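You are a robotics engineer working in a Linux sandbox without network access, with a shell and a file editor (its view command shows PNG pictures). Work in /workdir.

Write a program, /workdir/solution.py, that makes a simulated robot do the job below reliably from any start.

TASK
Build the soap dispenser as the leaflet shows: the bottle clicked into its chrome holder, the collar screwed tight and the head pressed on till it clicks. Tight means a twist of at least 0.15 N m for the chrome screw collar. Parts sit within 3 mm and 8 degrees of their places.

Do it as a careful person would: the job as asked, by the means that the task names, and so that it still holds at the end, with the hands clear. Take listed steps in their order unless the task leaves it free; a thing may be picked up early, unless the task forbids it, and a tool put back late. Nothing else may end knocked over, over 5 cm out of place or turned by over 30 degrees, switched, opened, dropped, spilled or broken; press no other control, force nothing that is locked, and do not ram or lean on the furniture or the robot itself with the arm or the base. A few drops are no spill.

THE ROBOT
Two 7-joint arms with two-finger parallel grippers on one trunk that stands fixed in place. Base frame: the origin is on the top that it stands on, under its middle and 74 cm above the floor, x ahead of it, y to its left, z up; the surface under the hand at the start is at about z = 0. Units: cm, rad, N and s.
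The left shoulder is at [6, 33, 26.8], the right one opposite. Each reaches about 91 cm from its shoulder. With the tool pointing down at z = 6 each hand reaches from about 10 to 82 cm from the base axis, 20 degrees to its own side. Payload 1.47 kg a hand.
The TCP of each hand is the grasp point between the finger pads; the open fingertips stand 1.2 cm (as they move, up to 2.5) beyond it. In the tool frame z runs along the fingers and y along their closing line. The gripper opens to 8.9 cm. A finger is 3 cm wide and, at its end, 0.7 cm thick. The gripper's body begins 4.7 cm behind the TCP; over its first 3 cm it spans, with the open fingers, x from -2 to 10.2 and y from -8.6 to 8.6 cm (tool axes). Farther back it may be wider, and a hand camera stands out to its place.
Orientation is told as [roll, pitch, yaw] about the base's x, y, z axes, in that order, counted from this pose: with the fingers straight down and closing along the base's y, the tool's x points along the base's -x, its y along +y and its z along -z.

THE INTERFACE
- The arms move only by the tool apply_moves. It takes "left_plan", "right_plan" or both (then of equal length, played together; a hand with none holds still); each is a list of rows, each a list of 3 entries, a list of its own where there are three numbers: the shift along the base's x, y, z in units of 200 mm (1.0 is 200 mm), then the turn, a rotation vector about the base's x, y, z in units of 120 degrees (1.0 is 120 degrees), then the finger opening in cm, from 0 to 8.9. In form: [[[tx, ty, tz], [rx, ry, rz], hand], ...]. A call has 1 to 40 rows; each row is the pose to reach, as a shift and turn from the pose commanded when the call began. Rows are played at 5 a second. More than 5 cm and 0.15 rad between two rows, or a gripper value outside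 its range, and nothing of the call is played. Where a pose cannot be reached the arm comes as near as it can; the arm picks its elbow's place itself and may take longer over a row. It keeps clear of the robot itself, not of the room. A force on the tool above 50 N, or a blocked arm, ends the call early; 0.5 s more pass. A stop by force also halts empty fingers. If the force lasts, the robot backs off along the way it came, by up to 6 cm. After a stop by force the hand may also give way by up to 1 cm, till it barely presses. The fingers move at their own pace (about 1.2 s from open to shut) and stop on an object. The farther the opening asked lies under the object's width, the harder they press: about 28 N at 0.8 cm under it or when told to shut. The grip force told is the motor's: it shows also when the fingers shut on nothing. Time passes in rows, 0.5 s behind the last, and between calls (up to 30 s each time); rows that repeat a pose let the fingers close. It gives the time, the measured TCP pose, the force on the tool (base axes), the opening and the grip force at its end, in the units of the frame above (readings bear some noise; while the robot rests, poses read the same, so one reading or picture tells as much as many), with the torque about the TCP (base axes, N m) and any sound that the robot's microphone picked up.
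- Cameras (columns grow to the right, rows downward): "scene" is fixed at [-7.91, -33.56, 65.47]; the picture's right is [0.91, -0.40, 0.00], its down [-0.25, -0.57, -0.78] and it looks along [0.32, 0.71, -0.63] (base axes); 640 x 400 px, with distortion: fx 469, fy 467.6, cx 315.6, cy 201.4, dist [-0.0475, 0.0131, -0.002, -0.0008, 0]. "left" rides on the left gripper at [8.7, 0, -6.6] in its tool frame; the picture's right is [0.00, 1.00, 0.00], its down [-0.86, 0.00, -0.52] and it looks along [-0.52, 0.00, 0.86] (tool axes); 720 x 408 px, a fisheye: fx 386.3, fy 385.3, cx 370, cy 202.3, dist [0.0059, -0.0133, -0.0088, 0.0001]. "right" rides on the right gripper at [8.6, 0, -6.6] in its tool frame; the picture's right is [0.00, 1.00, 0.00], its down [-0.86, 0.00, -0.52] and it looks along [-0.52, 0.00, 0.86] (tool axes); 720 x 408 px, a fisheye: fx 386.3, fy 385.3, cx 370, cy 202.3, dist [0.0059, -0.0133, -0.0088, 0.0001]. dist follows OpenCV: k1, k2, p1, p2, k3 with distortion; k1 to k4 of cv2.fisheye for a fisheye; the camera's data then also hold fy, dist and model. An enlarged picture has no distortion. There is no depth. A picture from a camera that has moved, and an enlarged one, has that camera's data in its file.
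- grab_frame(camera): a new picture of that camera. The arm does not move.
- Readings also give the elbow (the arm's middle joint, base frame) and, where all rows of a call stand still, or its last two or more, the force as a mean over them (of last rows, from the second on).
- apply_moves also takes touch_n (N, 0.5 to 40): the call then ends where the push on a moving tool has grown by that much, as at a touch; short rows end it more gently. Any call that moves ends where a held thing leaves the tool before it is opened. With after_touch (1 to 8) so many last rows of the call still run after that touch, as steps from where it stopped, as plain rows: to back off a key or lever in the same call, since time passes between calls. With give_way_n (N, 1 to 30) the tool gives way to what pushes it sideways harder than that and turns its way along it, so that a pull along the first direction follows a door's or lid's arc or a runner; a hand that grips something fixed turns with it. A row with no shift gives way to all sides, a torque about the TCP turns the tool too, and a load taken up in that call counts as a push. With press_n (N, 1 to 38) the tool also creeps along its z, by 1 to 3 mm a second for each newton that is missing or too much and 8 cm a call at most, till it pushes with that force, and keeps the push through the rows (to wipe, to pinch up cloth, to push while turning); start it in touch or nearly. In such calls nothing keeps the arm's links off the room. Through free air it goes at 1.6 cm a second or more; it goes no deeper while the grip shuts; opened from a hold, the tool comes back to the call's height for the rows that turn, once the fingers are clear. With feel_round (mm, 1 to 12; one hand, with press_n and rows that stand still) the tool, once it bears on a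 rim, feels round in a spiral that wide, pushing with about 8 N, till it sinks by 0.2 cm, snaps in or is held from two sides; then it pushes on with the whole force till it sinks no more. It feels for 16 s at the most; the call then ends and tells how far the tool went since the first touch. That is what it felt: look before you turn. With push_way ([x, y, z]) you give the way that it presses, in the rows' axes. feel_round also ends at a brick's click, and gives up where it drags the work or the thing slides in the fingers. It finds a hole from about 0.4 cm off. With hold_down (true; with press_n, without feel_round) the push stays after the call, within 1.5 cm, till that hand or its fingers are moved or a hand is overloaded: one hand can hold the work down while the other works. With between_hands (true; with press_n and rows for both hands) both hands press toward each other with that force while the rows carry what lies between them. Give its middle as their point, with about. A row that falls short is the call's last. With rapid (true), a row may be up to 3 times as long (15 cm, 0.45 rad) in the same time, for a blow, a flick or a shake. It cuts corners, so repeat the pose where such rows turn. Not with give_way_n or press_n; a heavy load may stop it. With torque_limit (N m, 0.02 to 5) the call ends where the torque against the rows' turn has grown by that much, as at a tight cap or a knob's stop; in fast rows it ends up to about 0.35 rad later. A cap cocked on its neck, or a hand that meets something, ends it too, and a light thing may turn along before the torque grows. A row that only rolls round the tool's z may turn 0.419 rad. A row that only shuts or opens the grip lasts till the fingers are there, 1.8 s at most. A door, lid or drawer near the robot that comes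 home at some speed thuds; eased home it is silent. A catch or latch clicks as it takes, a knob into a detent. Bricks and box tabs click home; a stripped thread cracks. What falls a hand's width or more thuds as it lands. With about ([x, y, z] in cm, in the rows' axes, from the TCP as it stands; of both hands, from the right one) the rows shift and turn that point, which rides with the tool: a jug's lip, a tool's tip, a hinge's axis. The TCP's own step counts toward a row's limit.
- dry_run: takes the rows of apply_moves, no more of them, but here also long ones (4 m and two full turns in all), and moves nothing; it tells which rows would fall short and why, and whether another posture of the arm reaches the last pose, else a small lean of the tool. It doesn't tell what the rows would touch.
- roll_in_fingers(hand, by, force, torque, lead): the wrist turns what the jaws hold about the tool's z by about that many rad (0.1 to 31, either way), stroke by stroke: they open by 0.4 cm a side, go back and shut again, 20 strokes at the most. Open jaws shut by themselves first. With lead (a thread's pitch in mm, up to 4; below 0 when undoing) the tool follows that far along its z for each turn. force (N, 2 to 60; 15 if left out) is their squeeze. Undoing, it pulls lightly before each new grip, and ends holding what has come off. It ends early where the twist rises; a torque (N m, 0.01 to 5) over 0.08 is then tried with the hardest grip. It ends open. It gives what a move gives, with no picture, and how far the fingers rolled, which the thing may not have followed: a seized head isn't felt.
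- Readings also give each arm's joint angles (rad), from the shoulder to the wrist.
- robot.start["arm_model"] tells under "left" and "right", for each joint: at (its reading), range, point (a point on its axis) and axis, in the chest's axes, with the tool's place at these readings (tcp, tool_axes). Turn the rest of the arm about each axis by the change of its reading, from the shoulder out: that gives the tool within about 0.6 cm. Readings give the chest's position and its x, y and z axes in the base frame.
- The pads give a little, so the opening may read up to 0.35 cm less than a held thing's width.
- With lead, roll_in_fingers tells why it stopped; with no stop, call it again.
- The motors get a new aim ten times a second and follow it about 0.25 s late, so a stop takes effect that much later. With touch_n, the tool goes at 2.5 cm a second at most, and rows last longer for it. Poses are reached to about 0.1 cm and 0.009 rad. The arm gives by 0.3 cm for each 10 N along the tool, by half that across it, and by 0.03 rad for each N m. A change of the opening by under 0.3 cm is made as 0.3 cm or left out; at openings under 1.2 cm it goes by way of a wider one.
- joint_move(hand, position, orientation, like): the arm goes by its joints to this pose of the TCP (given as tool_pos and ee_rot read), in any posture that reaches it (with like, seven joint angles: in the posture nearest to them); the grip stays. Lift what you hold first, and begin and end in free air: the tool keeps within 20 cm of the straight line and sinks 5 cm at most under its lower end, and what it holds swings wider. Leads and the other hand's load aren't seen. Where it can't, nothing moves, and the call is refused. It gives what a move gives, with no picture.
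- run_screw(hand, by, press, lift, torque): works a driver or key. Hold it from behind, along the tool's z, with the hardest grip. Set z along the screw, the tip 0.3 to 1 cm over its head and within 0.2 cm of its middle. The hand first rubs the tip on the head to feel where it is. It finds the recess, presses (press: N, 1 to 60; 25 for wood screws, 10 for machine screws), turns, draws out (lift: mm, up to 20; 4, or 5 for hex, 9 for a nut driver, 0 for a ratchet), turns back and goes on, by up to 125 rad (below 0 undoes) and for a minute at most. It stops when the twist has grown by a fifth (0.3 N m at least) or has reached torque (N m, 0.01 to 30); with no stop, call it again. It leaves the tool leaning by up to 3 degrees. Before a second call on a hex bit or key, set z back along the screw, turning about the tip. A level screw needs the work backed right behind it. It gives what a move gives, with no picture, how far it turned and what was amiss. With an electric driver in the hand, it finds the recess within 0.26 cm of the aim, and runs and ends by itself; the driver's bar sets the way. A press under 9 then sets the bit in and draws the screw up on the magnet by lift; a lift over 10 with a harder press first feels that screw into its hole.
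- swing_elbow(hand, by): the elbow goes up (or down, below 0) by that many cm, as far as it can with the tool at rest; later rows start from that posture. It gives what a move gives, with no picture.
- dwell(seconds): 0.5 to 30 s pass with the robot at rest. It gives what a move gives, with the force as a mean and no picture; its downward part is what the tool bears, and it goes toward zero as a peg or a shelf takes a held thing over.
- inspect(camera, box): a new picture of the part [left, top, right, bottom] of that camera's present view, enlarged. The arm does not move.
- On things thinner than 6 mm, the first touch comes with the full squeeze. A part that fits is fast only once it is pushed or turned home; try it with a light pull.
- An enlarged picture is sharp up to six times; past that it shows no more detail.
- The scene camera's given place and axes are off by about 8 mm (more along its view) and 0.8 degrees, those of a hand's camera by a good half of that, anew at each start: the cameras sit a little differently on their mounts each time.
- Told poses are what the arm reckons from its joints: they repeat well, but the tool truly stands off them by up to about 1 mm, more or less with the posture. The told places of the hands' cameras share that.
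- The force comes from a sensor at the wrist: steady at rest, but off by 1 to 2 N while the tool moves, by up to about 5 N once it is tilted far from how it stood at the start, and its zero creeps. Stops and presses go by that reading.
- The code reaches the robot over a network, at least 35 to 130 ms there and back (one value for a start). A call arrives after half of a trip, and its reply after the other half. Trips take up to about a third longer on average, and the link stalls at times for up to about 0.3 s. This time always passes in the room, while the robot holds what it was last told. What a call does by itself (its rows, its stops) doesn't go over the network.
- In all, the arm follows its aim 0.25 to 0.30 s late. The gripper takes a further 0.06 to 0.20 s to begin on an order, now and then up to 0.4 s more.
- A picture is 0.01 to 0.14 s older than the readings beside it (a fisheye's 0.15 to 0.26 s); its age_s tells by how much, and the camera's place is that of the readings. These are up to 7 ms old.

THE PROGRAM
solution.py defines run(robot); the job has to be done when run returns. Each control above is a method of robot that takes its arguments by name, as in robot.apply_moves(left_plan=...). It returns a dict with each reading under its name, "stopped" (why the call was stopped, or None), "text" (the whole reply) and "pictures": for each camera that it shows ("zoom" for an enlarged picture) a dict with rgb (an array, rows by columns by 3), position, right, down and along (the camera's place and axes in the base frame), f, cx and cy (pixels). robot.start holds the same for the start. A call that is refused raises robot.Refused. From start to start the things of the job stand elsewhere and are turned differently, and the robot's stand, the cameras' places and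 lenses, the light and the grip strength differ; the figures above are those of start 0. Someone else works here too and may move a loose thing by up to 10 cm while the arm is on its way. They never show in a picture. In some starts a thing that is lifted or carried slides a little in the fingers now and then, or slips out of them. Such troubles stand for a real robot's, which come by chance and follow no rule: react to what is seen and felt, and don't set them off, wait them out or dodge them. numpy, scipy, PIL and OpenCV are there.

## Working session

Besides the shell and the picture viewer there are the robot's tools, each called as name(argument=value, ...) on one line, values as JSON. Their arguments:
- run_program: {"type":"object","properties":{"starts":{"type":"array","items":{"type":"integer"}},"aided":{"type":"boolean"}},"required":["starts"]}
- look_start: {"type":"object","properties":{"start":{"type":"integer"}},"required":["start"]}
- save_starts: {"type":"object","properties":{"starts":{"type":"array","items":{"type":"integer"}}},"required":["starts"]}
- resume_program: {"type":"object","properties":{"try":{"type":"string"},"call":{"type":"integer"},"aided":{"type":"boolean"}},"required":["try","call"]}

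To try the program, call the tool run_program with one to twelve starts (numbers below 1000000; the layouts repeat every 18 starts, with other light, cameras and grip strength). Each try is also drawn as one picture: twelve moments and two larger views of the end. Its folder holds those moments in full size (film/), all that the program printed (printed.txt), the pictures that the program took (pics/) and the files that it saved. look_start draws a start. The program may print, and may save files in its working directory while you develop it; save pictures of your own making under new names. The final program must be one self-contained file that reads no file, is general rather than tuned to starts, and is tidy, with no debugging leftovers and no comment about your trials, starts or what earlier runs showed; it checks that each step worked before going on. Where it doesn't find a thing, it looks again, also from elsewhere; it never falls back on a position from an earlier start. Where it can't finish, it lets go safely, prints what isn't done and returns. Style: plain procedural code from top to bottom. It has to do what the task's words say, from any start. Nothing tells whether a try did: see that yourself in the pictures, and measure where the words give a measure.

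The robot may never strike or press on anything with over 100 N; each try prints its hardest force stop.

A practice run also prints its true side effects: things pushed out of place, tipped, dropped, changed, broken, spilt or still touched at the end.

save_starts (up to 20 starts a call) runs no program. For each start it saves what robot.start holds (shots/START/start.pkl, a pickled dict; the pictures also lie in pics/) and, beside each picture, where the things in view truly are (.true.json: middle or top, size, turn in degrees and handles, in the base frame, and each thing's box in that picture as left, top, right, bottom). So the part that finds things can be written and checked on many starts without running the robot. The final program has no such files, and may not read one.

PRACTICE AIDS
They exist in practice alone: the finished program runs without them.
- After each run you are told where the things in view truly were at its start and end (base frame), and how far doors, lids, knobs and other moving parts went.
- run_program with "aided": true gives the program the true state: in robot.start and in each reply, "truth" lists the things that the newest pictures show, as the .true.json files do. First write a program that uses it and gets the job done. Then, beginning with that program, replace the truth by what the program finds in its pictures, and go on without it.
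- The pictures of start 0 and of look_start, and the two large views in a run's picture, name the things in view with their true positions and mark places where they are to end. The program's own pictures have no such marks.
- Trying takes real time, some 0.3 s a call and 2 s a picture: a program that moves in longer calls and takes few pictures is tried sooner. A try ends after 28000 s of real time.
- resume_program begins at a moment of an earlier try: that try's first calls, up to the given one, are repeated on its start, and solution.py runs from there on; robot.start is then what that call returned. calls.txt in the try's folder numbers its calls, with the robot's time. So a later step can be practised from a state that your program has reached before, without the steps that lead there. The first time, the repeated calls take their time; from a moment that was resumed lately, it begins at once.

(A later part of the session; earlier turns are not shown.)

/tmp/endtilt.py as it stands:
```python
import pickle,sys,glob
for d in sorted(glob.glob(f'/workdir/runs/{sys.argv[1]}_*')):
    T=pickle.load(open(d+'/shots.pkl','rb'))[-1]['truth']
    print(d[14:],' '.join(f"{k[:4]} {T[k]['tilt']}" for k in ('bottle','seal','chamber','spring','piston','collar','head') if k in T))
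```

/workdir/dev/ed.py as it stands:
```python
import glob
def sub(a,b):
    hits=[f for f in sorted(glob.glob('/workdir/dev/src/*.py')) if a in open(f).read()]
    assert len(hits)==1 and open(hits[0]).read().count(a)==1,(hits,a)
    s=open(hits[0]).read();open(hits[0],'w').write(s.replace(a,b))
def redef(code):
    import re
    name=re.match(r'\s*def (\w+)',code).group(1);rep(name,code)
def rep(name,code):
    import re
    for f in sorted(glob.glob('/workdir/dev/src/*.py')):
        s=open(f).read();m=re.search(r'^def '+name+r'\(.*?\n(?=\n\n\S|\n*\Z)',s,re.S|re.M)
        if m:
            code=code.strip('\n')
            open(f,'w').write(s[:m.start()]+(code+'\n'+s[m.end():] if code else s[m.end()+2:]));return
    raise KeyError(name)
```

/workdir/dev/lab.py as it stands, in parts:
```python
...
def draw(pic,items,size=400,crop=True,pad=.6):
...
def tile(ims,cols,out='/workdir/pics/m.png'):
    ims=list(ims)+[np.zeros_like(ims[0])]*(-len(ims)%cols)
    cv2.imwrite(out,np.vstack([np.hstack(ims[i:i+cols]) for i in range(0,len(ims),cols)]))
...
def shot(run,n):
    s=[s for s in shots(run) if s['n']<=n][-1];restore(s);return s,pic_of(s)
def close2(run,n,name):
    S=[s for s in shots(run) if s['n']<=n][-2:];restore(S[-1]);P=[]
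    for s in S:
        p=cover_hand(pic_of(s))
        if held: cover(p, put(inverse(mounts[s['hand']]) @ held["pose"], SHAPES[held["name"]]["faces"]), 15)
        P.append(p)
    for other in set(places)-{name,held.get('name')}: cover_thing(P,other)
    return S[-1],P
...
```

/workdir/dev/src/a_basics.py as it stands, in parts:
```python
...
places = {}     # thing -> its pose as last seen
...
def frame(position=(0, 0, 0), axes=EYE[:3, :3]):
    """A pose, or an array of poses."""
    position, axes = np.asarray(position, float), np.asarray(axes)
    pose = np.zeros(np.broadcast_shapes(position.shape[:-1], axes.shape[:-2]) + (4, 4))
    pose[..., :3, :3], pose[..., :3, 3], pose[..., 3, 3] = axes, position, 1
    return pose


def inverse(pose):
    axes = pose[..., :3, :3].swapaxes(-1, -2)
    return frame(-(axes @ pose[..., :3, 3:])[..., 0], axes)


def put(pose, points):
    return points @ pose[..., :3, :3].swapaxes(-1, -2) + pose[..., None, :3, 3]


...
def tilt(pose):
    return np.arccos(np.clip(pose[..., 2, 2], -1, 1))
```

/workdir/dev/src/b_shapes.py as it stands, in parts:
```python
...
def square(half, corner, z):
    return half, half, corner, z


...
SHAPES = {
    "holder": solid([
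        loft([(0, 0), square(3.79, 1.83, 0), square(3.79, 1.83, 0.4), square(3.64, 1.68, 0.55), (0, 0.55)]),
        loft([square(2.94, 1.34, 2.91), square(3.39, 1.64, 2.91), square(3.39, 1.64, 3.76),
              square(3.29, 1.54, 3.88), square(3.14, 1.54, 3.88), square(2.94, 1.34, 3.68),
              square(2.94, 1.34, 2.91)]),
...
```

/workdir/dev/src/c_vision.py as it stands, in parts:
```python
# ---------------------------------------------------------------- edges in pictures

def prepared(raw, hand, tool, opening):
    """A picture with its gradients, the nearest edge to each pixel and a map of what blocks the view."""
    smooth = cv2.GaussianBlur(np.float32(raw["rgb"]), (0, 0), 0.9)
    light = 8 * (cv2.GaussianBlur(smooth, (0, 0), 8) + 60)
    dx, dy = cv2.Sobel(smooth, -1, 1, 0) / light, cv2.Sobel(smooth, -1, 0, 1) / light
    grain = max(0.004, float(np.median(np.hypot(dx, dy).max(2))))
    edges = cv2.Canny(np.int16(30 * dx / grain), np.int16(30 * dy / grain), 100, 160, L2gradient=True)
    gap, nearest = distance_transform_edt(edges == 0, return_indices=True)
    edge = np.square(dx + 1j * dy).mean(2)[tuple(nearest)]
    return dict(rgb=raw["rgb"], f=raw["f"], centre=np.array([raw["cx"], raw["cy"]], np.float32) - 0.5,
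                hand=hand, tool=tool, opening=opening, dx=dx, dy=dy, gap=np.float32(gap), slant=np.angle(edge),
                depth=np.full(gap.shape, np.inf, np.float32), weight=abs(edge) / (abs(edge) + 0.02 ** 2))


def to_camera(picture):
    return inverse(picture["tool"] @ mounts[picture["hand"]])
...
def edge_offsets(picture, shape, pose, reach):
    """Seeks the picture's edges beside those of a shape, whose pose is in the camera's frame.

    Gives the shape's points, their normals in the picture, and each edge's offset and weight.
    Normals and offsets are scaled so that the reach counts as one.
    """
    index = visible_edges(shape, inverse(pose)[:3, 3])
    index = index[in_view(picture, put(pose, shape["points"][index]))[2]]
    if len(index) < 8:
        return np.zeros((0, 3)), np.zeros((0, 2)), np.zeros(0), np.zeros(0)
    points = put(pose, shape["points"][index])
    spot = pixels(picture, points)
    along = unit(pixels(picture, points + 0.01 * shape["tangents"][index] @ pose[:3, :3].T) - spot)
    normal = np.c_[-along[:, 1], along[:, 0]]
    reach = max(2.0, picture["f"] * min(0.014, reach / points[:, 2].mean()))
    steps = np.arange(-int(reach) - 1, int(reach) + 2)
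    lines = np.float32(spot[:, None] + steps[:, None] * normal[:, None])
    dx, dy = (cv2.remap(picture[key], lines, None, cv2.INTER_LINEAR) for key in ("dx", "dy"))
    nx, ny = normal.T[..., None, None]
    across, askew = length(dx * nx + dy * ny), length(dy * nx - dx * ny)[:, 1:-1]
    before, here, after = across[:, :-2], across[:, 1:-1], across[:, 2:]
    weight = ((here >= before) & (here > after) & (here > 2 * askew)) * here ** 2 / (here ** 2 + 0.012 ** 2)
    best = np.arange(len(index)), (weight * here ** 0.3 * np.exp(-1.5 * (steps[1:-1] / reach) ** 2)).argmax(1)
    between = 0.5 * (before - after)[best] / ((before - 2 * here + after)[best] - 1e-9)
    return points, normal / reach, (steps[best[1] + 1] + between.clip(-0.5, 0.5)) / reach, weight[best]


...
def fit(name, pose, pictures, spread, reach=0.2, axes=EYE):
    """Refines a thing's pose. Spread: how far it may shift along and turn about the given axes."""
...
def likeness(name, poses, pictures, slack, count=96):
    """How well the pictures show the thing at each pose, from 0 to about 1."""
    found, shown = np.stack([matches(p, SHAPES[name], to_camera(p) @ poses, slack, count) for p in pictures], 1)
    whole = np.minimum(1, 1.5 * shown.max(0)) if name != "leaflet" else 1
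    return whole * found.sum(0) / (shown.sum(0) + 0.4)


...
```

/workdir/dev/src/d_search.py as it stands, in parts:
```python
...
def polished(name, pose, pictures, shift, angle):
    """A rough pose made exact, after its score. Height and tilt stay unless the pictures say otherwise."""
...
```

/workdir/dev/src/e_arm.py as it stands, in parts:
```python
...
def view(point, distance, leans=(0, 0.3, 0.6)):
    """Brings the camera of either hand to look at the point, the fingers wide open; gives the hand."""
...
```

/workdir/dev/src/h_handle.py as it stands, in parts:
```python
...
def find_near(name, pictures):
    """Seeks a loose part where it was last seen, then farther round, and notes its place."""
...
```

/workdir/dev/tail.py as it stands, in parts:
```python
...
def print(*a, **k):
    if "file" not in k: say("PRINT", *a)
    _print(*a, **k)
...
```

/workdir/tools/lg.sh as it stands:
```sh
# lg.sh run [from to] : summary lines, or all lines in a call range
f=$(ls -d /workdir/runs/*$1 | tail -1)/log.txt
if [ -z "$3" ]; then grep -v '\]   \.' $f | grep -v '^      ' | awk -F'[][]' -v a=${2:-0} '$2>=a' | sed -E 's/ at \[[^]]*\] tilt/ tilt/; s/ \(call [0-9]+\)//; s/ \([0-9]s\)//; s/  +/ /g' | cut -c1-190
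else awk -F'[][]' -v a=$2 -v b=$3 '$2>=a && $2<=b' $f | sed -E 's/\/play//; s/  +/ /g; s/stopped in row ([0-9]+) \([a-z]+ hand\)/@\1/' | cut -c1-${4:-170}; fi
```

```bash
cd /workdir; cat > /tmp/e3.py <<'EOF'
exec(open('/workdir/dev/ed.py').read())
redef('''
def prepared(raw, hand, tool, opening):
    """A picture with its gradients, the nearest edge to each pixel and a map of what blocks the view."""
    smooth = cv2.GaussianBlur(np.float32(raw["rgb"]), (0, 0), 0.9)
    light = 8 * (cv2.GaussianBlur(smooth, (0, 0), 8) + 60)
    dx, dy = (np.int16(GAIN * cv2.Sobel(smooth, -1, *order) / light) for order in ((1, 0), (0, 1)))
    scale = np.float32(30 / max(0.004 * GAIN, np.median(np.hypot(dx, dy).max(2))))
    edges = cv2.Canny(np.int16(scale * dx), np.int16(scale * dy), 100, 160, L2gradient=True)
    gap, nearest = distance_transform_edt(edges == 0, return_indices=True)
    edge = np.square(dx + np.complex64(1j) * dy).mean(2)[tuple(nearest)] / GAIN ** 2
    return dict(rgb=raw["rgb"], f=raw["f"], centre=np.array([raw["cx"], raw["cy"]], np.float32) - 0.5,
                hand=hand, tool=tool, opening=opening, dx=dx, dy=dy, gap=np.float16(gap),
                slant=np.float16(np.angle(edge)), weight=abs(edge) / (abs(edge) + 0.02 ** 2),
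                depth=np.full(gap.shape, np.inf, np.float32))
''')
sub('''# ---------------------------------------------------------------- edges in pictures

''','''# ---------------------------------------------------------------- edges in pictures

GAIN = 16000    # gradients are kept as whole numbers, so many times their size


''')
sub('''    dx, dy = (cv2.remap(picture[key], lines, None, cv2.INTER_LINEAR) for key in ("dx", "dy"))''','''    dx, dy = (cv2.remap(picture[key], lines, None, cv2.INTER_LINEAR) / GAIN for key in ("dx", "dy"))''')
EOF
python /tmp/e3.py; python -c "import numpy;print(numpy.__version__)"; python /tmp/mem.py | head -8; python /tmp/endtilt.py 040; for s in 18 20 24 35; do echo "=== $s"; bash tools/lg.sh 040_start$s | grep -B6 -A3 "Mishap" | cut -c1-170; done
```

```text
2.3.5
imports 85364 39032 85364
shapes 96280 49012 96596
pics 222840 172316 245924
mount 303068 251304 320076
{'rgb': (1.5552, dtype('uint8'), (720, 720, 3)), 'dx': (3.1104, dtype('int16'), (720, 720, 3)), 'dy': (3.1104, dtype('int16'), (720, 720, 3)), 'gap': (1.0368, dtype('float16'), (720, 720)), 'slant': (1.0368, dtype('float16'), (720, 720)), 'weight': (2.0736, dtype('float32'), (720, 720)), 'depth': (2.0736, dtype('float32'), (720, 720))}
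survey 304748 251436 320076
{'prepared': 52, 'visible_edges': 3, 'cover': 4, 'find_bags': 19}
{'holder': (4664, 620, 834), 'bottle': (3948, 224, 1691), 'seal': (1376, 256, 336), 'chamber': (4608, 320, 1114), 'ball': (992, 512, 62), 'spring': (1792, 352, 164), 'piston': (2336, 384, 286), 'collar': (3008, 320, 1040), 'head': (2239, 262, 484), 'board': (2904, 268, 1620), 'leaflet': (475, 9, 1476), 'stand': (6968, 300, 3914), 'nozzle': (352, 262, 484)}
040_start18 bott 0 seal 0 cham 0 spri 0 pist 0 coll 0 head 0
040_start19 bott 0 seal 0 cham 0 spri 0 pist 0 coll 0 head 0
040_start20 bott 0 seal 0 cham 0 spri 0 pist 0 coll 0 head 1
040_start22 bott 0 seal 0 cham 0 spri 0 pist 0 coll 0 head 0
040_start24 bott 0 seal 0 cham 0 spri 0 pist 0 coll 0 head 0
=== 18
[230] build_in ===== bottle DONE t=236.7 real=574 clicks 1 pops 0 (78s)
[253] plan_grasp seal goalz 11.8 right pitch 0 width 3.8 merit 1.96 at [27.87 31. 2.8 ] way [0. 0. 8.]
[260] find_near score 0.61 seal tilt 0.0 | TRUE [28.0, 31.1, 0.5] tilt 0 yaw 54.0 err [-0.01 0.03 -0.05]
[265] close_in seal True last score [0.59]
[267] note_load in tool [-0.01 0. 2.42] seal tilt 0.0 | TRUE [28.0, 31.1, 0.5] tilt 0 yaw 54.0 err [-0.02 0.05 -0.04]
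[270] measure_load scores [0.54] in tool [-0.01 0. 2.42] seal tilt 0.0 | TRUE [27.9, 31.1, 8.4] tilt 0 yaw 54.0 err [0.04 0.04 0.04]
[282] PRINT Mishap: the seal has slipped out of the fingers
[306] survey 
[316] plan_grasp seal goalz 11.8 left pitch 0 width 3.8 merit 1.79 at [10.49 55.59 2.8 ] way [0. 0. 8.]
[322] find_near score 0.66 seal tilt 0.0 | TRUE [10.6, 55.7, 0.5] tilt 0 yaw 119.0 err [-0.07 -0.03 -0.05]
=== 20
[558] plan_grasp spring goalz 11.8 left pitch 30 width 1.58 merit 1.33 at [ 13.24 -11.22 4.76] way [0. 0. 8.]
[565] find_near score 0.42 spring tilt 0.0 | TRUE [13.3, -11.2, 2.1] tilt 0 yaw -146.0 err [ 0.03 0.06 -0.05]
[565] close_in spring False last score [0.42]
[582] plan_grasp spring goalz 11.8 left pitch 10 width 1.58 merit 1.47 at [ 13.05 -11.14 4.38] way [0. 0. 8.]
[587] find_near score 0.34 spring tilt 0.0 | TRUE [13.3, -11.2, 2.1] tilt 0 yaw -146.0 err [ 0.05 0.16 -0.05]
[592] close_in spring False last score [0.04]
[592] PRINT Mishap: the spring does not lie as it seemed to
[607] plan_grasp spring goalz 11.8 left pitch -10 width 1.58 merit 1.52 at [ 13.08 -11.11 4.38] way [0. 0. 8.]
[613] find_near score 0.52 spring tilt 0.0 | TRUE [13.3, -11.2, 2.1] tilt 0 yaw -146.0 err [ 0.09 0.04 -0.05]
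[618] close_in spring True last score [0.5]
=== 24
[443] measure_load scores [0.43] in tool [-0.33 -0.01 2.06] piston tilt 0.1 | TRUE [22.3, -24.0, 12.1] tilt 0 yaw -83.0 err [-0.03 0.06 -0.04]
[451] aim score [0.41] spot [20.04 -8.85 0. ] chamber tilt 0.0 | TRUE [20.1, -8.9, 7.0] tilt 1 yaw -119.0 err [-0.06 0.05 0.03]
[452] measure_load scores [0.41] in tool [-0.34 -0.01 2.06] piston tilt 0.1 | TRUE [20.0, -9.1, 20.0] tilt 0 yaw -83.0 err [ 0.03 0.04 -0.06]
[464] lower piston True bottom [20.08 -8.81 10.81]
[482] see_on_dispenser score [0.35] piston tilt 2.9 | TRUE [20.0, -8.9, 14.0] tilt 0 yaw -83.0 err [ 0.14 0.42 -0.32]
[488] see_on_dispenser score [0.35] piston tilt 2.9 | TRUE [20.0, -8.9, 14.0] tilt 0 yaw -83.0 err [ 0.14 0.4 -0.31]
[488] PRINT Mishap: the piston is not home
[496] plan_grasp piston goalz 10.6 left pitch 20 width 1.0 merit 2.00 at [20.45 -8.34 16.09] way [0. 0. 8.] (61s)
[502] PRINT Mishap: the piston is not where it was seen
[509] see_on_dispenser score [0.31] piston tilt 4.4 | TRUE [20.0, -8.9, 14.0] tilt 0 yaw -83.0 err [ 0.34 0.22 -0.08]
[509] build_in ===== piston DONE t=629.4 real=1157 clicks 1 pops 0
[520] plan_grasp collar goalz 11.0 left pitch 0 width 4.55 merit 1.86 at [27.17 8.11 2.84] way [0. 0. 8.]
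=== 35
[19] fit_mount left 0.53
[35] fit_mount right 0.64
[35] survey 
[45] plan_grasp spring goalz 11.8 right pitch 0 width 1.58 merit 1.72 at [17.71 7.9 3.39] way [0. 0. 8.]
[54] plan_grasp head goalz 16.9 left pitch 0 width 3.12 merit 2.24 at [39.72 19.27 3.89] way [0. 0. 8.] (10s)
[63] plan_grasp bottle goalz 0.6 right pitch 60 width 5.8 merit 1.55 at [21.86 23.84 3.75] way [-1. -5.57 5.66]
[70] PRINT Mishap: the bottle is not where it was seen
[92] survey 
[102] plan_grasp spring goalz 11.8 right pitch 0 width 1.58 merit 1.70 at [17.6 7.93 3.39] way [0. 0. 8.]
[111] plan_grasp head goalz 16.9 left pitch 0 width 3.12 merit 2.23 at [39.68 19.24 3.89] way [0. 0. 8.] (10s)
[120] plan_grasp bottle goalz 0.6 left pitch 50 width 5.8 merit 1.40 at [22. 24.47 3.48] way [0. 0. 8.]
[127] find_near score 0.46 bottle tilt 90.0 | TRUE [21.6, 21.9, 2.9] tilt 90 yaw 53.0 err [-0.04 -0.1 -0.01]
[131] PRINT Mishap: the hand met something on its way to the bottle
[143] plan_grasp spring goalz 11.8 right pitch 0 width 1.58 merit 1.70 at [17.6 7.93 3.39] way [0. 0. 8.]
[152] plan_grasp head goalz 16.9 left pitch 0 width 3.12 merit 2.23 at [39.68 19.24 3.89] way [0. 0. 8.] (10s)
[163] plan_grasp bottle goalz 0.6 left pitch -40 width 5.8 merit 1.39 at [21.96 23.95 3.46] way [0. 0. 8.]
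--
[508] lower piston True bottom [30.15 10.96 10.89]
[526] see_on_dispenser score [0.31] piston tilt 1.9 | TRUE [30.0, 11.0, 14.0] tilt 0 yaw -76.0 err [-0.12 0.11 -0.37]
[532] see_on_dispenser score [0.25] piston tilt 1.2 | TRUE [30.0, 11.0, 14.0] tilt 0 yaw -76.0 err [ 0.09 -0.03 0.09]
[532] build_in ===== piston DONE t=629.0 real=1092 clicks 1 pops 0 (12s)
[545] plan_grasp collar goalz 11.0 right pitch 0 width 4.55 merit 1.83 at [20.46 32.63 2.84] way [0. 0. 8.]
[552] find_near score 0.56 collar tilt 0.0 | TRUE [20.4, 32.8, 1.7] tilt 0 yaw 158.0 err [ 0.15 -0.05 -0. ]
[556] PRINT Mishap: the hand met something on its way to the collar
[568] plan_grasp collar goalz 11.0 right pitch 0 width 4.55 merit 1.82 at [20.55 32.75 2.84] way [0. 0. 8.]
[575] find_near score 0.57 collar tilt 0.0 | TRUE [20.4, 32.8, 1.7] tilt 0 yaw 158.0 err [ 0.08 -0.05 0. ]
[580] close_in collar True last score [0.46]Traceback (most recent call last):
  File "/tmp/endtilt.py", line 3, in <module>
    T=pickle.load(open(d+'/shots.pkl','rb'))[-1]['truth']
                  ~~~~^^^^^^^^^^^^^^^^^^^^^
FileNotFoundError: [Errno 2] No such file or directory: '/workdir/runs/040_start25/shots.pkl'
```

```bash
cd /workdir; bash tools/lg.sh 040_start35 126 134 210; bash tools/lg.sh 040_start35 552 558 210; grep -A13 "\[35\] survey" runs/040_start35/log.txt | grep bottle;  bash tools/lg.sh 040_start20 430 600 | cut -c1-150; sed -n 60,120p dev/lab.py
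```

```text
[126] . glide/move l [24.07, 24.46, 11.46] F [-0.1, 0.6, -0.6] Mz 0.01 o 6.76 0.1 
[127] find_near score 0.46 bottle at [21.56 21.8 2.89] tilt 90.0 | TRUE [21.6, 21.9, 2.9] tilt 90 yaw 53.0 (call 127) err [-0.04 -0.1 -0.01] (1s)
[128] . glide/move l [21.99, 24.45, 11.48] F [0.4, 0.7, -0.6] Mz -0.04 o 6.76 0.1 
[129] . close_in/move l [22.04, 24.43, 5.68] F [-0.1, 0.5, -0.6] Mz 0.01 o 6.76 0.1 {'touch_n': 5} 
[130] . close_in/move l [22.07, 24.52, 4.98] F [0.1, 0.6, -0.7] Mz 0.0 o 6.76 0.0 {'touch_n': 5} 
[131] . close_in/move l [22.05, 24.52, 4.98] F [0.0, 0.4, -0.8] Mz 0.0 o 6.76 0.1 {'touch_n': 5} 
[131] PRINT Mishap: the hand met something on its way to the bottle
[132] . glide/move l [22.0, 24.44, 11.44] F [0.3, 0.8, -0.4] Mz -0.02 o 6.76 0.1 
[133] . park/travel/swing l [33.05, 31.3, 30.08] F [0.4, 0.3, -0.2] Mz -0.02 o 6.76 0.0 
[134] . park/travel/swing l [26.03, 44.94, 45.05] F [0.4, -0.1, -0.4] Mz -0.01 o 6.76 0.0 
[552] find_near score 0.56 collar at [20.55 32.75 1.7 ] tilt 0.0 | TRUE [20.4, 32.8, 1.7] tilt 0 yaw 158.0 (call 552) err [ 0.15 -0.05 -0. ] (1s)
[553] . glide/move r [20.57, 32.75, 10.75] F [0.7, 1.0, -0.5] Mz 0.01 o 5.6 0.1 
[554] . close_in/move r [20.58, 32.77, 5.07] F [0.7, 1.0, -0.1] Mz 0.01 o 5.57 0.0 {'touch_n': 5} 
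[555] . close_in/move r [20.55, 32.74, 4.33] F [1.0, 1.1, 0.0] Mz 0.01 o 5.57 0.1 {'touch_n': 5} 
[556] . close_in/move r [20.55, 32.73, 4.34] F [1.2, 1.2, 0.2] Mz 0.02 o 5.57 0.1 {'touch_n': 5} 
[556] PRINT Mishap: the hand met something on its way to the collar
[557] . glide/move r [20.56, 32.68, 10.85] F [0.4, 1.2, -0.3] Mz 0.0 o 5.6 0.0 
[558] . park/travel/swing r [50.67, -12.02, 18.06] F [0.8, 0.7, 0.0] Mz -0.02 o 5.6 0.0 
      bottle at [21.5  21.83  2.89] tilt 90.0 | TRUE [21.6, 21.9, 2.9] tilt 90 yaw 53.0 (call 35) err [-0.1  -0.07 -0.01]
 leaflet at [50.63 27.17 13.25] tilt 0.0 | TRUE [50.6, 27.2, 13.3] tilt 0 yaw -91.0 (call 10) err [ 0.03 -0.03 -0.05]
[431] . dry right hand would fall short: row 1 (row 1: the arm would meet the other arm; short by 5.0 cm and 0.0 rad; no clear posture reaches the las
[432] . dry right hand would fall short: row 1 (row 1: the arm would meet the other arm; short by 7.1 cm and 0.0 rad; no clear posture reaches the las
[433] . dry right hand would fall short: row 1 (row 1: the arm would meet the other arm; short by 2.9 cm and 0.0 rad; no clear posture reaches the las
[434] . dry right hand would fall short: row 1 (row 1: the arm would meet the other arm; short by 5.3 cm and 0.0 rad; no clear posture reaches the las
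[435] . dry right hand would fall short: row 1 (row 1: the arm would meet the other arm; short by 1.0 cm and 0.0 rad; no clear posture reaches the las
[437] . glide/move r [20.08, 22.95, 19.33] F [-0.9, -0.5, 0.2] Mz -0.01 o 1.08 17.8 
[439] . glide/move r [19.99, 21.05, 19.1] F [-0.6, -0.7, -0.4] Mz 0.0 o 1.08 18.5 
[439] aim score [0.37] spot [19.94 21.03 0. ] chamber at [19.94 21.03 7.03] tilt 0.0 | TRUE [19.9, 21.0, 7.0] tilt 0 yaw -133.0 (call 439) err [0.04 0
[440] measure_load scores [0.54] in tool [-0.02 -0. 2.02] ball at [19.98 21.06 17.09] tilt 0.1 | TRUE [20.0, 21.0, 17.2] tilt 1 yaw 144.0 (call 440) e
[441] . lower/move r [19.96, 21.03, 16.74] F [-0.2, -0.6, 0.2] Mz 0.0 o 1.08 17.6 {'touch_n': 4} 
[442] . lower/move r [19.95, 21.02, 15.81] F [-0.6, -0.7, 0.3] Mz 0.0 o 1.08 17.6 {'touch_n': 4} 
[443] . lower/move r [19.96, 21.03, 15.23] F [-0.2, -0.4, 0.0] Mz 0.0 o 1.08 18.2 {'touch_n': 2.5} 
[443] lower ball True bottom [19.94 21.04 12.67] (0s)
[444] . let_go/grip r [19.93, 21.05, 15.26] F [-0.3, -0.2, 0.3] Mz 0.0 o 1.63 0.1 
[445] . let_go/grip r [19.94, 21.05, 15.26] F [-0.5, -0.3, 0.2] Mz 0.0 o 2.11 0.0 
[446] . glide/move r [19.96, 21.01, 19.21] F [-0.5, -0.6, -0.6] Mz -0.01 o 2.11 0.1 
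[448] . go_to_any/travel/swing r [22.27, 17.25, 20.72] F [-0.4, -0.3, 0.1] Mz -0.02 o 2.11 0.0 
[449] . go/grip r [22.28, 17.23, 20.68] F [-0.3, 0.0, 0.3] Mz -0.01 o 8.88 0.1 
[450] bore_shows ('chamber', 'ball') [0.68] (1s)
[450] build_in ===== ball DONE t=530.8 real=957 clicks 1 pops 0 (8s)
[451] . park/travel/swing r [40.01, -13.04, 29.95] F [-1.1, -0.4, -0.4] Mz -0.05 o 8.88 0.0 
[452] . park/travel/swing r [25.96, -45.06, 44.96] F [-0.7, -0.9, -0.2] Mz -0.01 o 8.88 0.1 
[456] . dry left hand would fall short: row 1 (row 1: the arm would meet the robot's body; short by 2.9 cm and 0.192 rad; another posture of the arm r
[457] . dry left hand would fall short: row 1 (row 1: the arm would meet the robot's body; short by 4.9 cm and 0.349 rad; another posture of the arm r
[461] . dry left hand would fall short: row 1 (row 1: the arm would meet the robot's body; short by 2.9 cm and 0.192 rad; another posture of the arm r
[462] . dry left hand would fall short: row 1 (row 1: the arm would meet the robot's body; short by 4.9 cm and 0.349 rad; another posture of the arm r
[466] . dry left hand would fall short: row 1 (row 1: the arm would meet the robot's body; short by 2.9 cm and 0.192 rad; another posture of the arm r
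[467] . dry left hand would fall short: row 1 (row 1: the arm would meet the robot's body; short by 4.9 cm and 0.349 rad; another posture of the arm r
[467] plan_grasp spring goalz 11.8 left pitch 10 width 1.58 merit 1.47 at [ 13.01 -11.16 4.38] way [0. 0. 8.] (6s)
[468] . close_in/grip l [25.99, 45.03, 44.98] F [0.3, 0.0, -0.6] Mz 0.01 o 2.57 0.1 
[469] . close_in/travel/swing l [31.93, 16.84, 42.02] F [0.9, 0.1, -0.7] Mz 0.03 o 2.57 0.0 
[470] . close_in/travel/swing l [12.94, -11.18, 12.42] F [0.9, -0.1, -0.6] Mz 0.02 o 2.57 0.1 
[472] . dry left hand would fall short: row 1 (row 1: the arm would meet the other arm; short by 1.3 cm and 0.0 rad; no clear posture reaches the last
[473] find_near score 0.46 spring at [ 13.03 -11.21 1.52] tilt 3.8 | TRUE [13.3, -11.2, 2.1] tilt 0 yaw -146.0 (call 473) err [-0.27 -0.01 -0.58] (1s)
[474] . glide/move l [12.99, -11.12, 11.85] F [0.8, 0.1, -0.6] Mz 0.01 o 2.57 0.1 
[475] . close_in/move l [12.9, -11.17, 6.01] F [0.7, 0.1, -0.6] Mz 0.02 o 2.57 0.0 {'touch_n': 5} 
[476] . close_in/move l [12.9, -11.2, 4.58] F [0.6, 0.0, -0.8] Mz 0.01 o 2.57 0.1 {'touch_n': 5} 
[477] . close_in/move l [12.86, -11.23, 3.8] F [0.7, 0.1, -0.6] Mz 0.01 o 2.57 0.0 {'touch_n': 5} 
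[478] close_in spring False last score [-0.03] (2s)
[479] . glide/move l [12.96, -11.1, 11.91] F [0.8, -0.1, -0.9] Mz 0.01 o 2.57 0.0 
[480] . park/travel/swing l [31.97, 16.48, 42.0] F [0.8, -0.1, -0.4] Mz 0.01 o 2.57 0.0 
[481] . park/travel/swing l [25.96, 45.01, 45.03] F [0.8, -0.2, -0.4] Mz 0.02 o 2.57 0.1 
[485] . dry left hand would fall short: row 1 (row 1: the arm would meet the robot's body; short by 2.5 cm and 0.157 rad; another posture of the arm r
[486] . dry left hand would fall short: row 1 (row 1: the arm would meet the robot's body; short by 4.8 cm and 0.349 rad; another posture of the arm r
[490] . dry left hand would fall short: row 1 (row 1: the arm would meet the robot's body; short by 2.5 cm and 0.157 rad; another posture of the arm r
[491] . dry left hand would fall short: row 1 (row 1: the arm would meet the robot's body; short by 4.8 cm and 0.349 rad; another posture of the arm r
[495] . dry left hand would fall short: row 1 (row 1: the arm would meet the robot's body; short by 2.3 cm and 0.157 rad; another posture of the arm r
[496] . dry left hand would fall short: row 1 (row 1: the arm would meet the robot's body; short by 4.5 cm and 0.332 rad; another posture of the arm r
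[496] plan_grasp spring goalz 11.8 left pitch 10 width 1.58 merit 1.46 at [ 12.66 -11.32 3.93] way [0. 0. 8.] (6s)
[497] . close_in/travel/swing l [31.97, 16.43, 42.01] F [0.6, 0.1, -0.3] Mz 0.02 o 2.57 0.0 
[498] . close_in/travel/swing l [12.75, -11.3, 11.94] F [0.6, 0.1, -0.8] Mz 0.01 o 2.57 0.2 
[500] . dry left hand would fall short: row 1 (row 1: the arm would meet the other arm; short by 0.5 cm and 0.0 rad; no clear posture reaches the last
[502] . glide/move l [12.68, -13.3, 11.92] F [0.8, 0.3, -0.7] Mz 0.02 o 2.57 0.1 
[503] find_near score 0.43 spring at [ 12.93 -11.26 2.08] tilt 20.8 | TRUE [13.3, -11.2, 2.1] tilt 0 yaw -146.0 (call 503) err [-0.37 -0.06 -0.02] (1s
[503] close_in spring False last score [0.43] (2s)
[504] . park/travel/swing l [32.01, 16.39, 42.01] F [0.6, 0.0, -0.7] Mz 0.03 o 2.57 0.0 
[505] . park/travel/swing l [25.96, 44.97, 45.01] F [0.3, 0.1, -0.8] Mz 0.02 o 2.57 0.1 
[509] . dry left hand would fall short: row 1 (row 1: the arm would meet the other arm; short by 1.8 cm and 0.0 rad; no clear posture reaches the last
[513] . dry left hand would fall short: row 1 (row 1: joint 2, 7 at its end (1 is at the shoulder); short by 15.4 cm and 0.611 rad; another posture of
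[515] plan_grasp spring goalz 11.8 left pitch 30 width 1.58 merit 1.42 at [ 13.55 -11.33 4.55] way [0. 0. 8.] (7s)
[516] . close_in/travel/swing l [31.97, 16.55, 42.04] F [0.5, 0.4, -0.6] Mz 0.01 o 2.57 0.0 
[517] . close_in/travel/swing l [13.51, -11.32, 12.5] F [1.1, 0.0, -1.1] Mz 0.04 o 2.57 0.0 
[519] find_near score 0.47 spring at [ 12.91 -11.27 2.16] tilt 22.8 | TRUE [13.3, -11.2, 2.1] tilt 0 yaw -146.0 (call 519) err [-0.39 -0.07 0.06] (1s)
[520] . glide/move l [13.65, -11.1, 12.77] F [1.1, 0.2, -0.9] Mz 0.01 o 2.57 0.1 
[521] . close_in/move l [13.54, -11.22, 6.77] F [1.0, 0.1, -0.9] Mz 0.02 o 2.57 0.1 {'touch_n': 5} 
[522] . close_in/move l [13.62, -11.17, 5.23] F [0.8, 0.4, -0.8] Mz 0.02 o 2.57 0.0 {'touch_n': 5} 
[523] . close_in/move l [13.62, -11.11, 4.61] F [1.0, 0.3, -0.9] Mz 0.02 o 2.57 0.0 {'touch_n': 5} 
[524] close_in spring False last score [0.03] (2s)
[525] . glide/move l [13.59, -11.15, 12.66] F [0.9, 0.3, -1.0] Mz 0.02 o 2.57 0.0 
[526] . park/travel/swing l [31.97, 16.47, 42.01] F [0.8, 0.3, -1.2] Mz 0.02 o 2.57 0.1 
[527] . park/travel/swing l [25.92, 44.98, 45.02] F [0.4, 0.3, -0.7] Mz 0.01 o 2.57 0.1 
[536] plan_grasp spring goalz 11.8 left pitch 30 width 1.58 merit 1.34 at [ 13.47 -11.17 4.69] way [0. 0. 8.] (7s)
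[537] . close_in/travel/swing l [32.03, 16.53, 42.0] F [0.7, 0.4, -0.9] Mz 0.01 o 2.57 0.2 
[538] . close_in/travel/swing l [13.4, -11.12, 12.67] F [1.1, 0.3, -0.8] Mz 0.01 o 2.57 0.1 
[540] . dry left hand would fall short: row 1 (row 1: the arm would meet the other arm; short by 2.0 cm and 0.0 rad; no clear posture reaches the last
[541] find_near score 0.39 spring at [ 12.94 -11.27 2.16] tilt 22.8 | TRUE [13.3, -11.2, 2.1] tilt 0 yaw -146.0 (call 541) err [-0.36 -0.07 0.06] (1s)
[542] . glide/move l [13.53, -11.15, 12.71] F [1.1, 0.3, -0.7] Mz 0.01 o 2.57 0.0 
[543] . close_in/move l [13.51, -11.27, 6.87] F [1.0, 0.1, -0.8] Mz 0.02 o 2.57 0.0 {'touch_n': 5} 
[544] . close_in/move l [13.55, -11.19, 5.48] F [0.8, 0.2, -0.9] Mz 0.01 o 2.57 0.1 {'touch_n': 5} 
[545] . close_in/move l [13.44, -11.16, 4.62] F [0.8, 0.4, -0.7] Mz 0.01 o 2.57 0.0 {'touch_n': 5} 
[546] close_in spring False last score [0.03] (2s)
[547] . glide/move l [13.51, -11.16, 12.75] F [0.9, 0.3, -0.9] Mz 0.0 o 2.57 0.0 
[548] . park/travel/swing l [32.02, 16.39, 42.06] F [0.8, 0.3, -1.0] Mz 0.02 o 2.57 0.0 
[549] . park/travel/swing l [26.05, 44.96, 44.99] F [0.6, 0.2, -0.7] Mz 0.01 o 2.57 0.1 
[558] plan_grasp spring goalz 11.8 left pitch 30 width 1.58 merit 1.33 at [ 13.24 -11.22 4.76] way [0. 0. 8.] (7s)
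[559] . close_in/travel/swing l [31.99, 16.47, 41.99] F [0.7, 0.0, -1.1] Mz 0.01 o 2.57 0.1 
[560] . close_in/travel/swing l [13.22, -11.17, 12.81] F [1.1, 0.0, -0.8] Mz 0.02 o 2.57 0.0 
[562] . dry left hand would fall short: row 1 (row 1: the arm would meet the other arm; short by 2.3 cm and 0.0 rad; no clear posture reaches the last
[564] . glide/move l [13.24, -14.9, 12.71] F [0.8, 0.5, -0.9] Mz 0.01 o 2.57 0.0 
[565] find_near score 0.42 spring at [ 13.33 -11.14 2.05] tilt 0.0 | TRUE [13.3, -11.2, 2.1] tilt 0 yaw -146.0 (call 565) err [ 0.03 0.06 -0.05] (1s)
[565] close_in spring False last score [0.42] (2s)
[566] . park/travel/swing l [32.04, 16.53, 41.98] F [0.8, 0.1, -1.2] Mz 0.02 o 2.57 0.1 
[567] . park/travel/swing l [25.99, 45.05, 45.04] F [0.9, 0.3, -0.2] Mz 0.02 o 2.57 0.0 
[571] . dry left hand would fall short: row 1 (row 1: the arm would meet the robot's body; short by 2.8 cm and 0.175 rad; another posture of the arm r
[572] . dry left hand would fall short: row 1 (row 1: the arm would meet the robot's body; short by 4.9 cm and 0.349 rad; another posture of the arm r
[576] . dry left hand would fall short: row 1 (row 1: the arm would meet the robot's body; short by 2.8 cm and 0.175 rad; another posture of the arm r
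[577] . dry left hand would fall short: row 1 (row 1: the arm would meet the robot's body; short by 4.9 cm and 0.349 rad; another posture of the arm r
[581] . dry left hand would fall short: row 1 (row 1: the arm would meet the robot's body; short by 2.8 cm and 0.175 rad; another posture of the arm r
[582] . dry left hand would fall short: row 1 (row 1: the arm would meet the robot's body; short by 4.9 cm and 0.349 rad; another posture of the arm r
[582] plan_grasp spring goalz 11.8 left pitch 10 width 1.58 merit 1.47 at [ 13.05 -11.14 4.38] way [0. 0. 8.] (6s)
[583] . close_in/travel/swing l [31.97, 16.4, 41.97] F [0.5, 0.4, -1.1] Mz 0.02 o 2.57 0.0 
[584] . close_in/travel/swing l [13.0, -11.04, 12.3] F [0.9, 0.6, -1.7] Mz 0.0 o 2.57 0.0 
[586] . dry left hand would fall short: row 1 (row 1: the arm would meet the other arm; short by 1.1 cm and 0.0 rad; no clear posture reaches the last
[587] find_near score 0.34 spring at [ 13.35 -11.04 2.05] tilt 0.0 | TRUE [13.3, -11.2, 2.1] tilt 0 yaw -146.0 (call 587) err [ 0.05 0.16 -0.05] (1s)
[588] . glide/move l [13.09, -11.09, 12.51] F [1.0, 0.4, -1.3] Mz 0.0 o 2.57 0.0 
[589] . close_in/move l [13.11, -11.07, 6.49] F [0.6, 0.7, -1.2] Mz 0.0 o 2.57 0.1 {'touch_n': 5} 
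[590] . close_in/move l [13.07, -11.05, 5.13] F [1.0, 0.5, -1.0] Mz 0.0 o 2.57 0.0 {'touch_n': 5} 
[591] . close_in/move l [13.04, -11.03, 4.36] F [0.9, 0.3, -1.0] Mz 0.01 o 2.57 0.1 {'touch_n': 5} 
[592] close_in spring False last score [0.04] (2s)
[592] PRINT Mishap: the spring does not lie as it seemed to
[593] . glide/move l [13.08, -10.98, 12.4] F [0.8, 0.5, -1.1] Mz 0.0 o 2.57 0.0 
[594] . park/travel/swing l [31.97, 16.56, 42.0] F [0.8, 0.1, -0.9] Mz 0.01 o 2.57 0.0 
[595] . park/travel/swing l [26.1, 44.96, 45.01] F [0.5, 0.4, -1.0] Mz 0.02 o 2.57 0.1 
[596] . dry left hand would fall short: row 1 (row 1: joint 2, 7 at its end (1 is at the shoulder); short by 15.9 cm and 0.646 rad; another posture of
[600] . dry left hand would fall short: row 1 (row 1: joint 2, 7 at its end (1 is at the shoulder); short by 18.7 cm and 0.838 rad; another posture of
    if nm not in T: return pose[:2,3].round(1)
    sh=SHAPES[nm]['points'];c=put(pose,((sh.max(0)+sh.min(0))/2)[None])[0]
    return round(float(length(c-T[nm]['centre'])),2)
def scene(n,upto=None):
    st=pickle.load(open(glob.glob(f'/workdir/runs/02[89]_start{n}')[0]+'/start.pkl','rb'));state.update(st)
    pl,state['bags'],state['room']=pickle.load(open(f'/workdir/dev/pl/{n}.pkl','rb'));places.clear();places.update(pl)
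    state['parked']={h:postures(h,parking(h)[None])[0][0] for h in SIDE}
    for h in SIDE: state[h+'_joint angles']=state['parked'][h]
    for nm in PARTS[:PARTS.index(upto)] if upto else (): places[nm]=in_dispenser(HEIGHTS[nm][2])
def topmap(n=None,size=480,extra=()):
    im=np.full((size,size,3),255,np.uint8);c=places['holder'][:2,3];k=size/76
    uv=lambda P:np.c_[size/2-(P[:,1]-c[1])*k,size/2-(P[:,0]-c[0])*k].astype(int)
    col=dict(holder=(0,0,0),bottle=(200,200,0),seal=(255,0,0),chamber=(0,0,255),ball=(0,0,0),spring=(255,0,255),piston=(0,160,0),collar=(120,120,120),head=(0,140,255),board=(100,170,220),leaflet=(200,200,200),stand=(90,60,60))
    for nm in sorted(places,key=lambda a:a in PARTS):
        for p in uv(put(places[nm],SHAPES[nm]['skin'])): cv2.circle(im,tuple(p.tolist()),0,col[nm],-1)
    for p in uv(state['bags']): cv2.circle(im,tuple(p.tolist()),3,(0,80,160),-1)
    for P in extra:
        for p in uv(P): cv2.circle(im,tuple(p.tolist()),1,(0,200,0),-1)
    cv2.putText(im,str(n),(5,20),0,.7,(0,0,0),2);cv2.rectangle(im,(0,0),(size-1,size-1),(0,0,0));return im
_runs={}
def shots(run):
    if run not in _runs:
        if len(_runs)>3: _runs.clear()
        _runs[run]=pickle.load(open(f'/workdir/runs/{run}/shots.pkl','rb'))
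    return _runs[run]
def restore(s):
    for g,k in ((places,'places'),(held,'held'),(mounts,'mounts'),(state,'state'),(taken,'taken'),(openings,'openings')): g.clear();g.update(s[k])
    built[:]=s['built']
def pic_of(s):
    return prepared(dict(rgb=cv2.imdecode(s['png'],1),f=s['f'],cx=s['cx'],cy=s['cy']),s['hand'],s['tool'],s['opening'])
def shot(run,n):
    s=[s for s in shots(run) if s['n']<=n][-1];restore(s);return s,pic_of(s)
def close2(run,n,name):
    S=[s for s in shots(run) if s['n']<=n][-2:];restore(S[-1]);P=[]
    for s in S:
        p=cover_hand(pic_of(s))
        if held: cover(p, put(inverse(mounts[s['hand']]) @ held["pose"], SHAPES[held["name"]]["faces"]), 15)
        P.append(p)
    for other in set(places)-{name,held.get('name')}: cover_thing(P,other)
    return S[-1],P
def true_lying(name,t,deg,P):
    p=shifted(yawed(np.arange(360)*DEGREE)@resting(name,deg),np.array(t['centre'])*LEVEL);return p[likeness(name,p,P,.2).argmax()]
```

```bash
cd /workdir; cat > /tmp/v1.py <<'EOF'
exec(open('/workdir/dev/lab.py').read())
ims=[]
for n in (473,503,519,587):
    s,P=close2('040_start20',n,'spring')
    T=frame([13.3,-11.2,0.8]);T=fit('spring',T,P,[.1,.1,0,0,0,0],0.1)
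    before=places['spring'].copy()
    find_near('spring',P)
    print(n,likeness('spring',np.array([T,places['spring']]),P,0.08),T[:3,3],np.degrees(tilt(places['spring'])),put(inverse(places['board']),T[None,:3,3]))
    ims+=[draw(P[1],[(SHAPES['spring'],T)],300,pad=1.2),draw(P[1],[(SHAPES['spring'],places['spring'])],300,pad=1.2)]
s,p=shot('040_start20',592);ims.append(draw(p,[(SHAPES['spring'],places['spring'])],300,pad=1.2))
s,P=close2('040_start35',70,'bottle')
ims+=[draw(p,[(SHAPES['bottle'],places['bottle'])],300,crop=False) for p in P]
print(polished('bottle',places['bottle'],P,0.3,0.1)[0],likeness('bottle',places['bottle'][None],P,0.08))
tile(ims,4)
EOF
python /tmp/v1.py
```

```text
473 [0.317 0.437] [ 13.322 -11.177   0.8  ] 3.9294106616461013 [[ 8.665 -1.741  0.8  ]]
503 [0.297 0.452] [ 13.301 -11.204   0.8  ] 24.968204049083624 [[ 8.698 -1.751  0.8  ]]
519 [0.217 0.397] [ 13.31  -11.197   0.8  ] 20.778063208625255 [[ 8.689 -1.745  0.8  ]]
587 [0.237 0.421] [ 13.312 -11.171   0.8  ] 14.086903598316631 [[ 8.663 -1.752  0.8  ]]
0.14806386284697828 [0.198]
```

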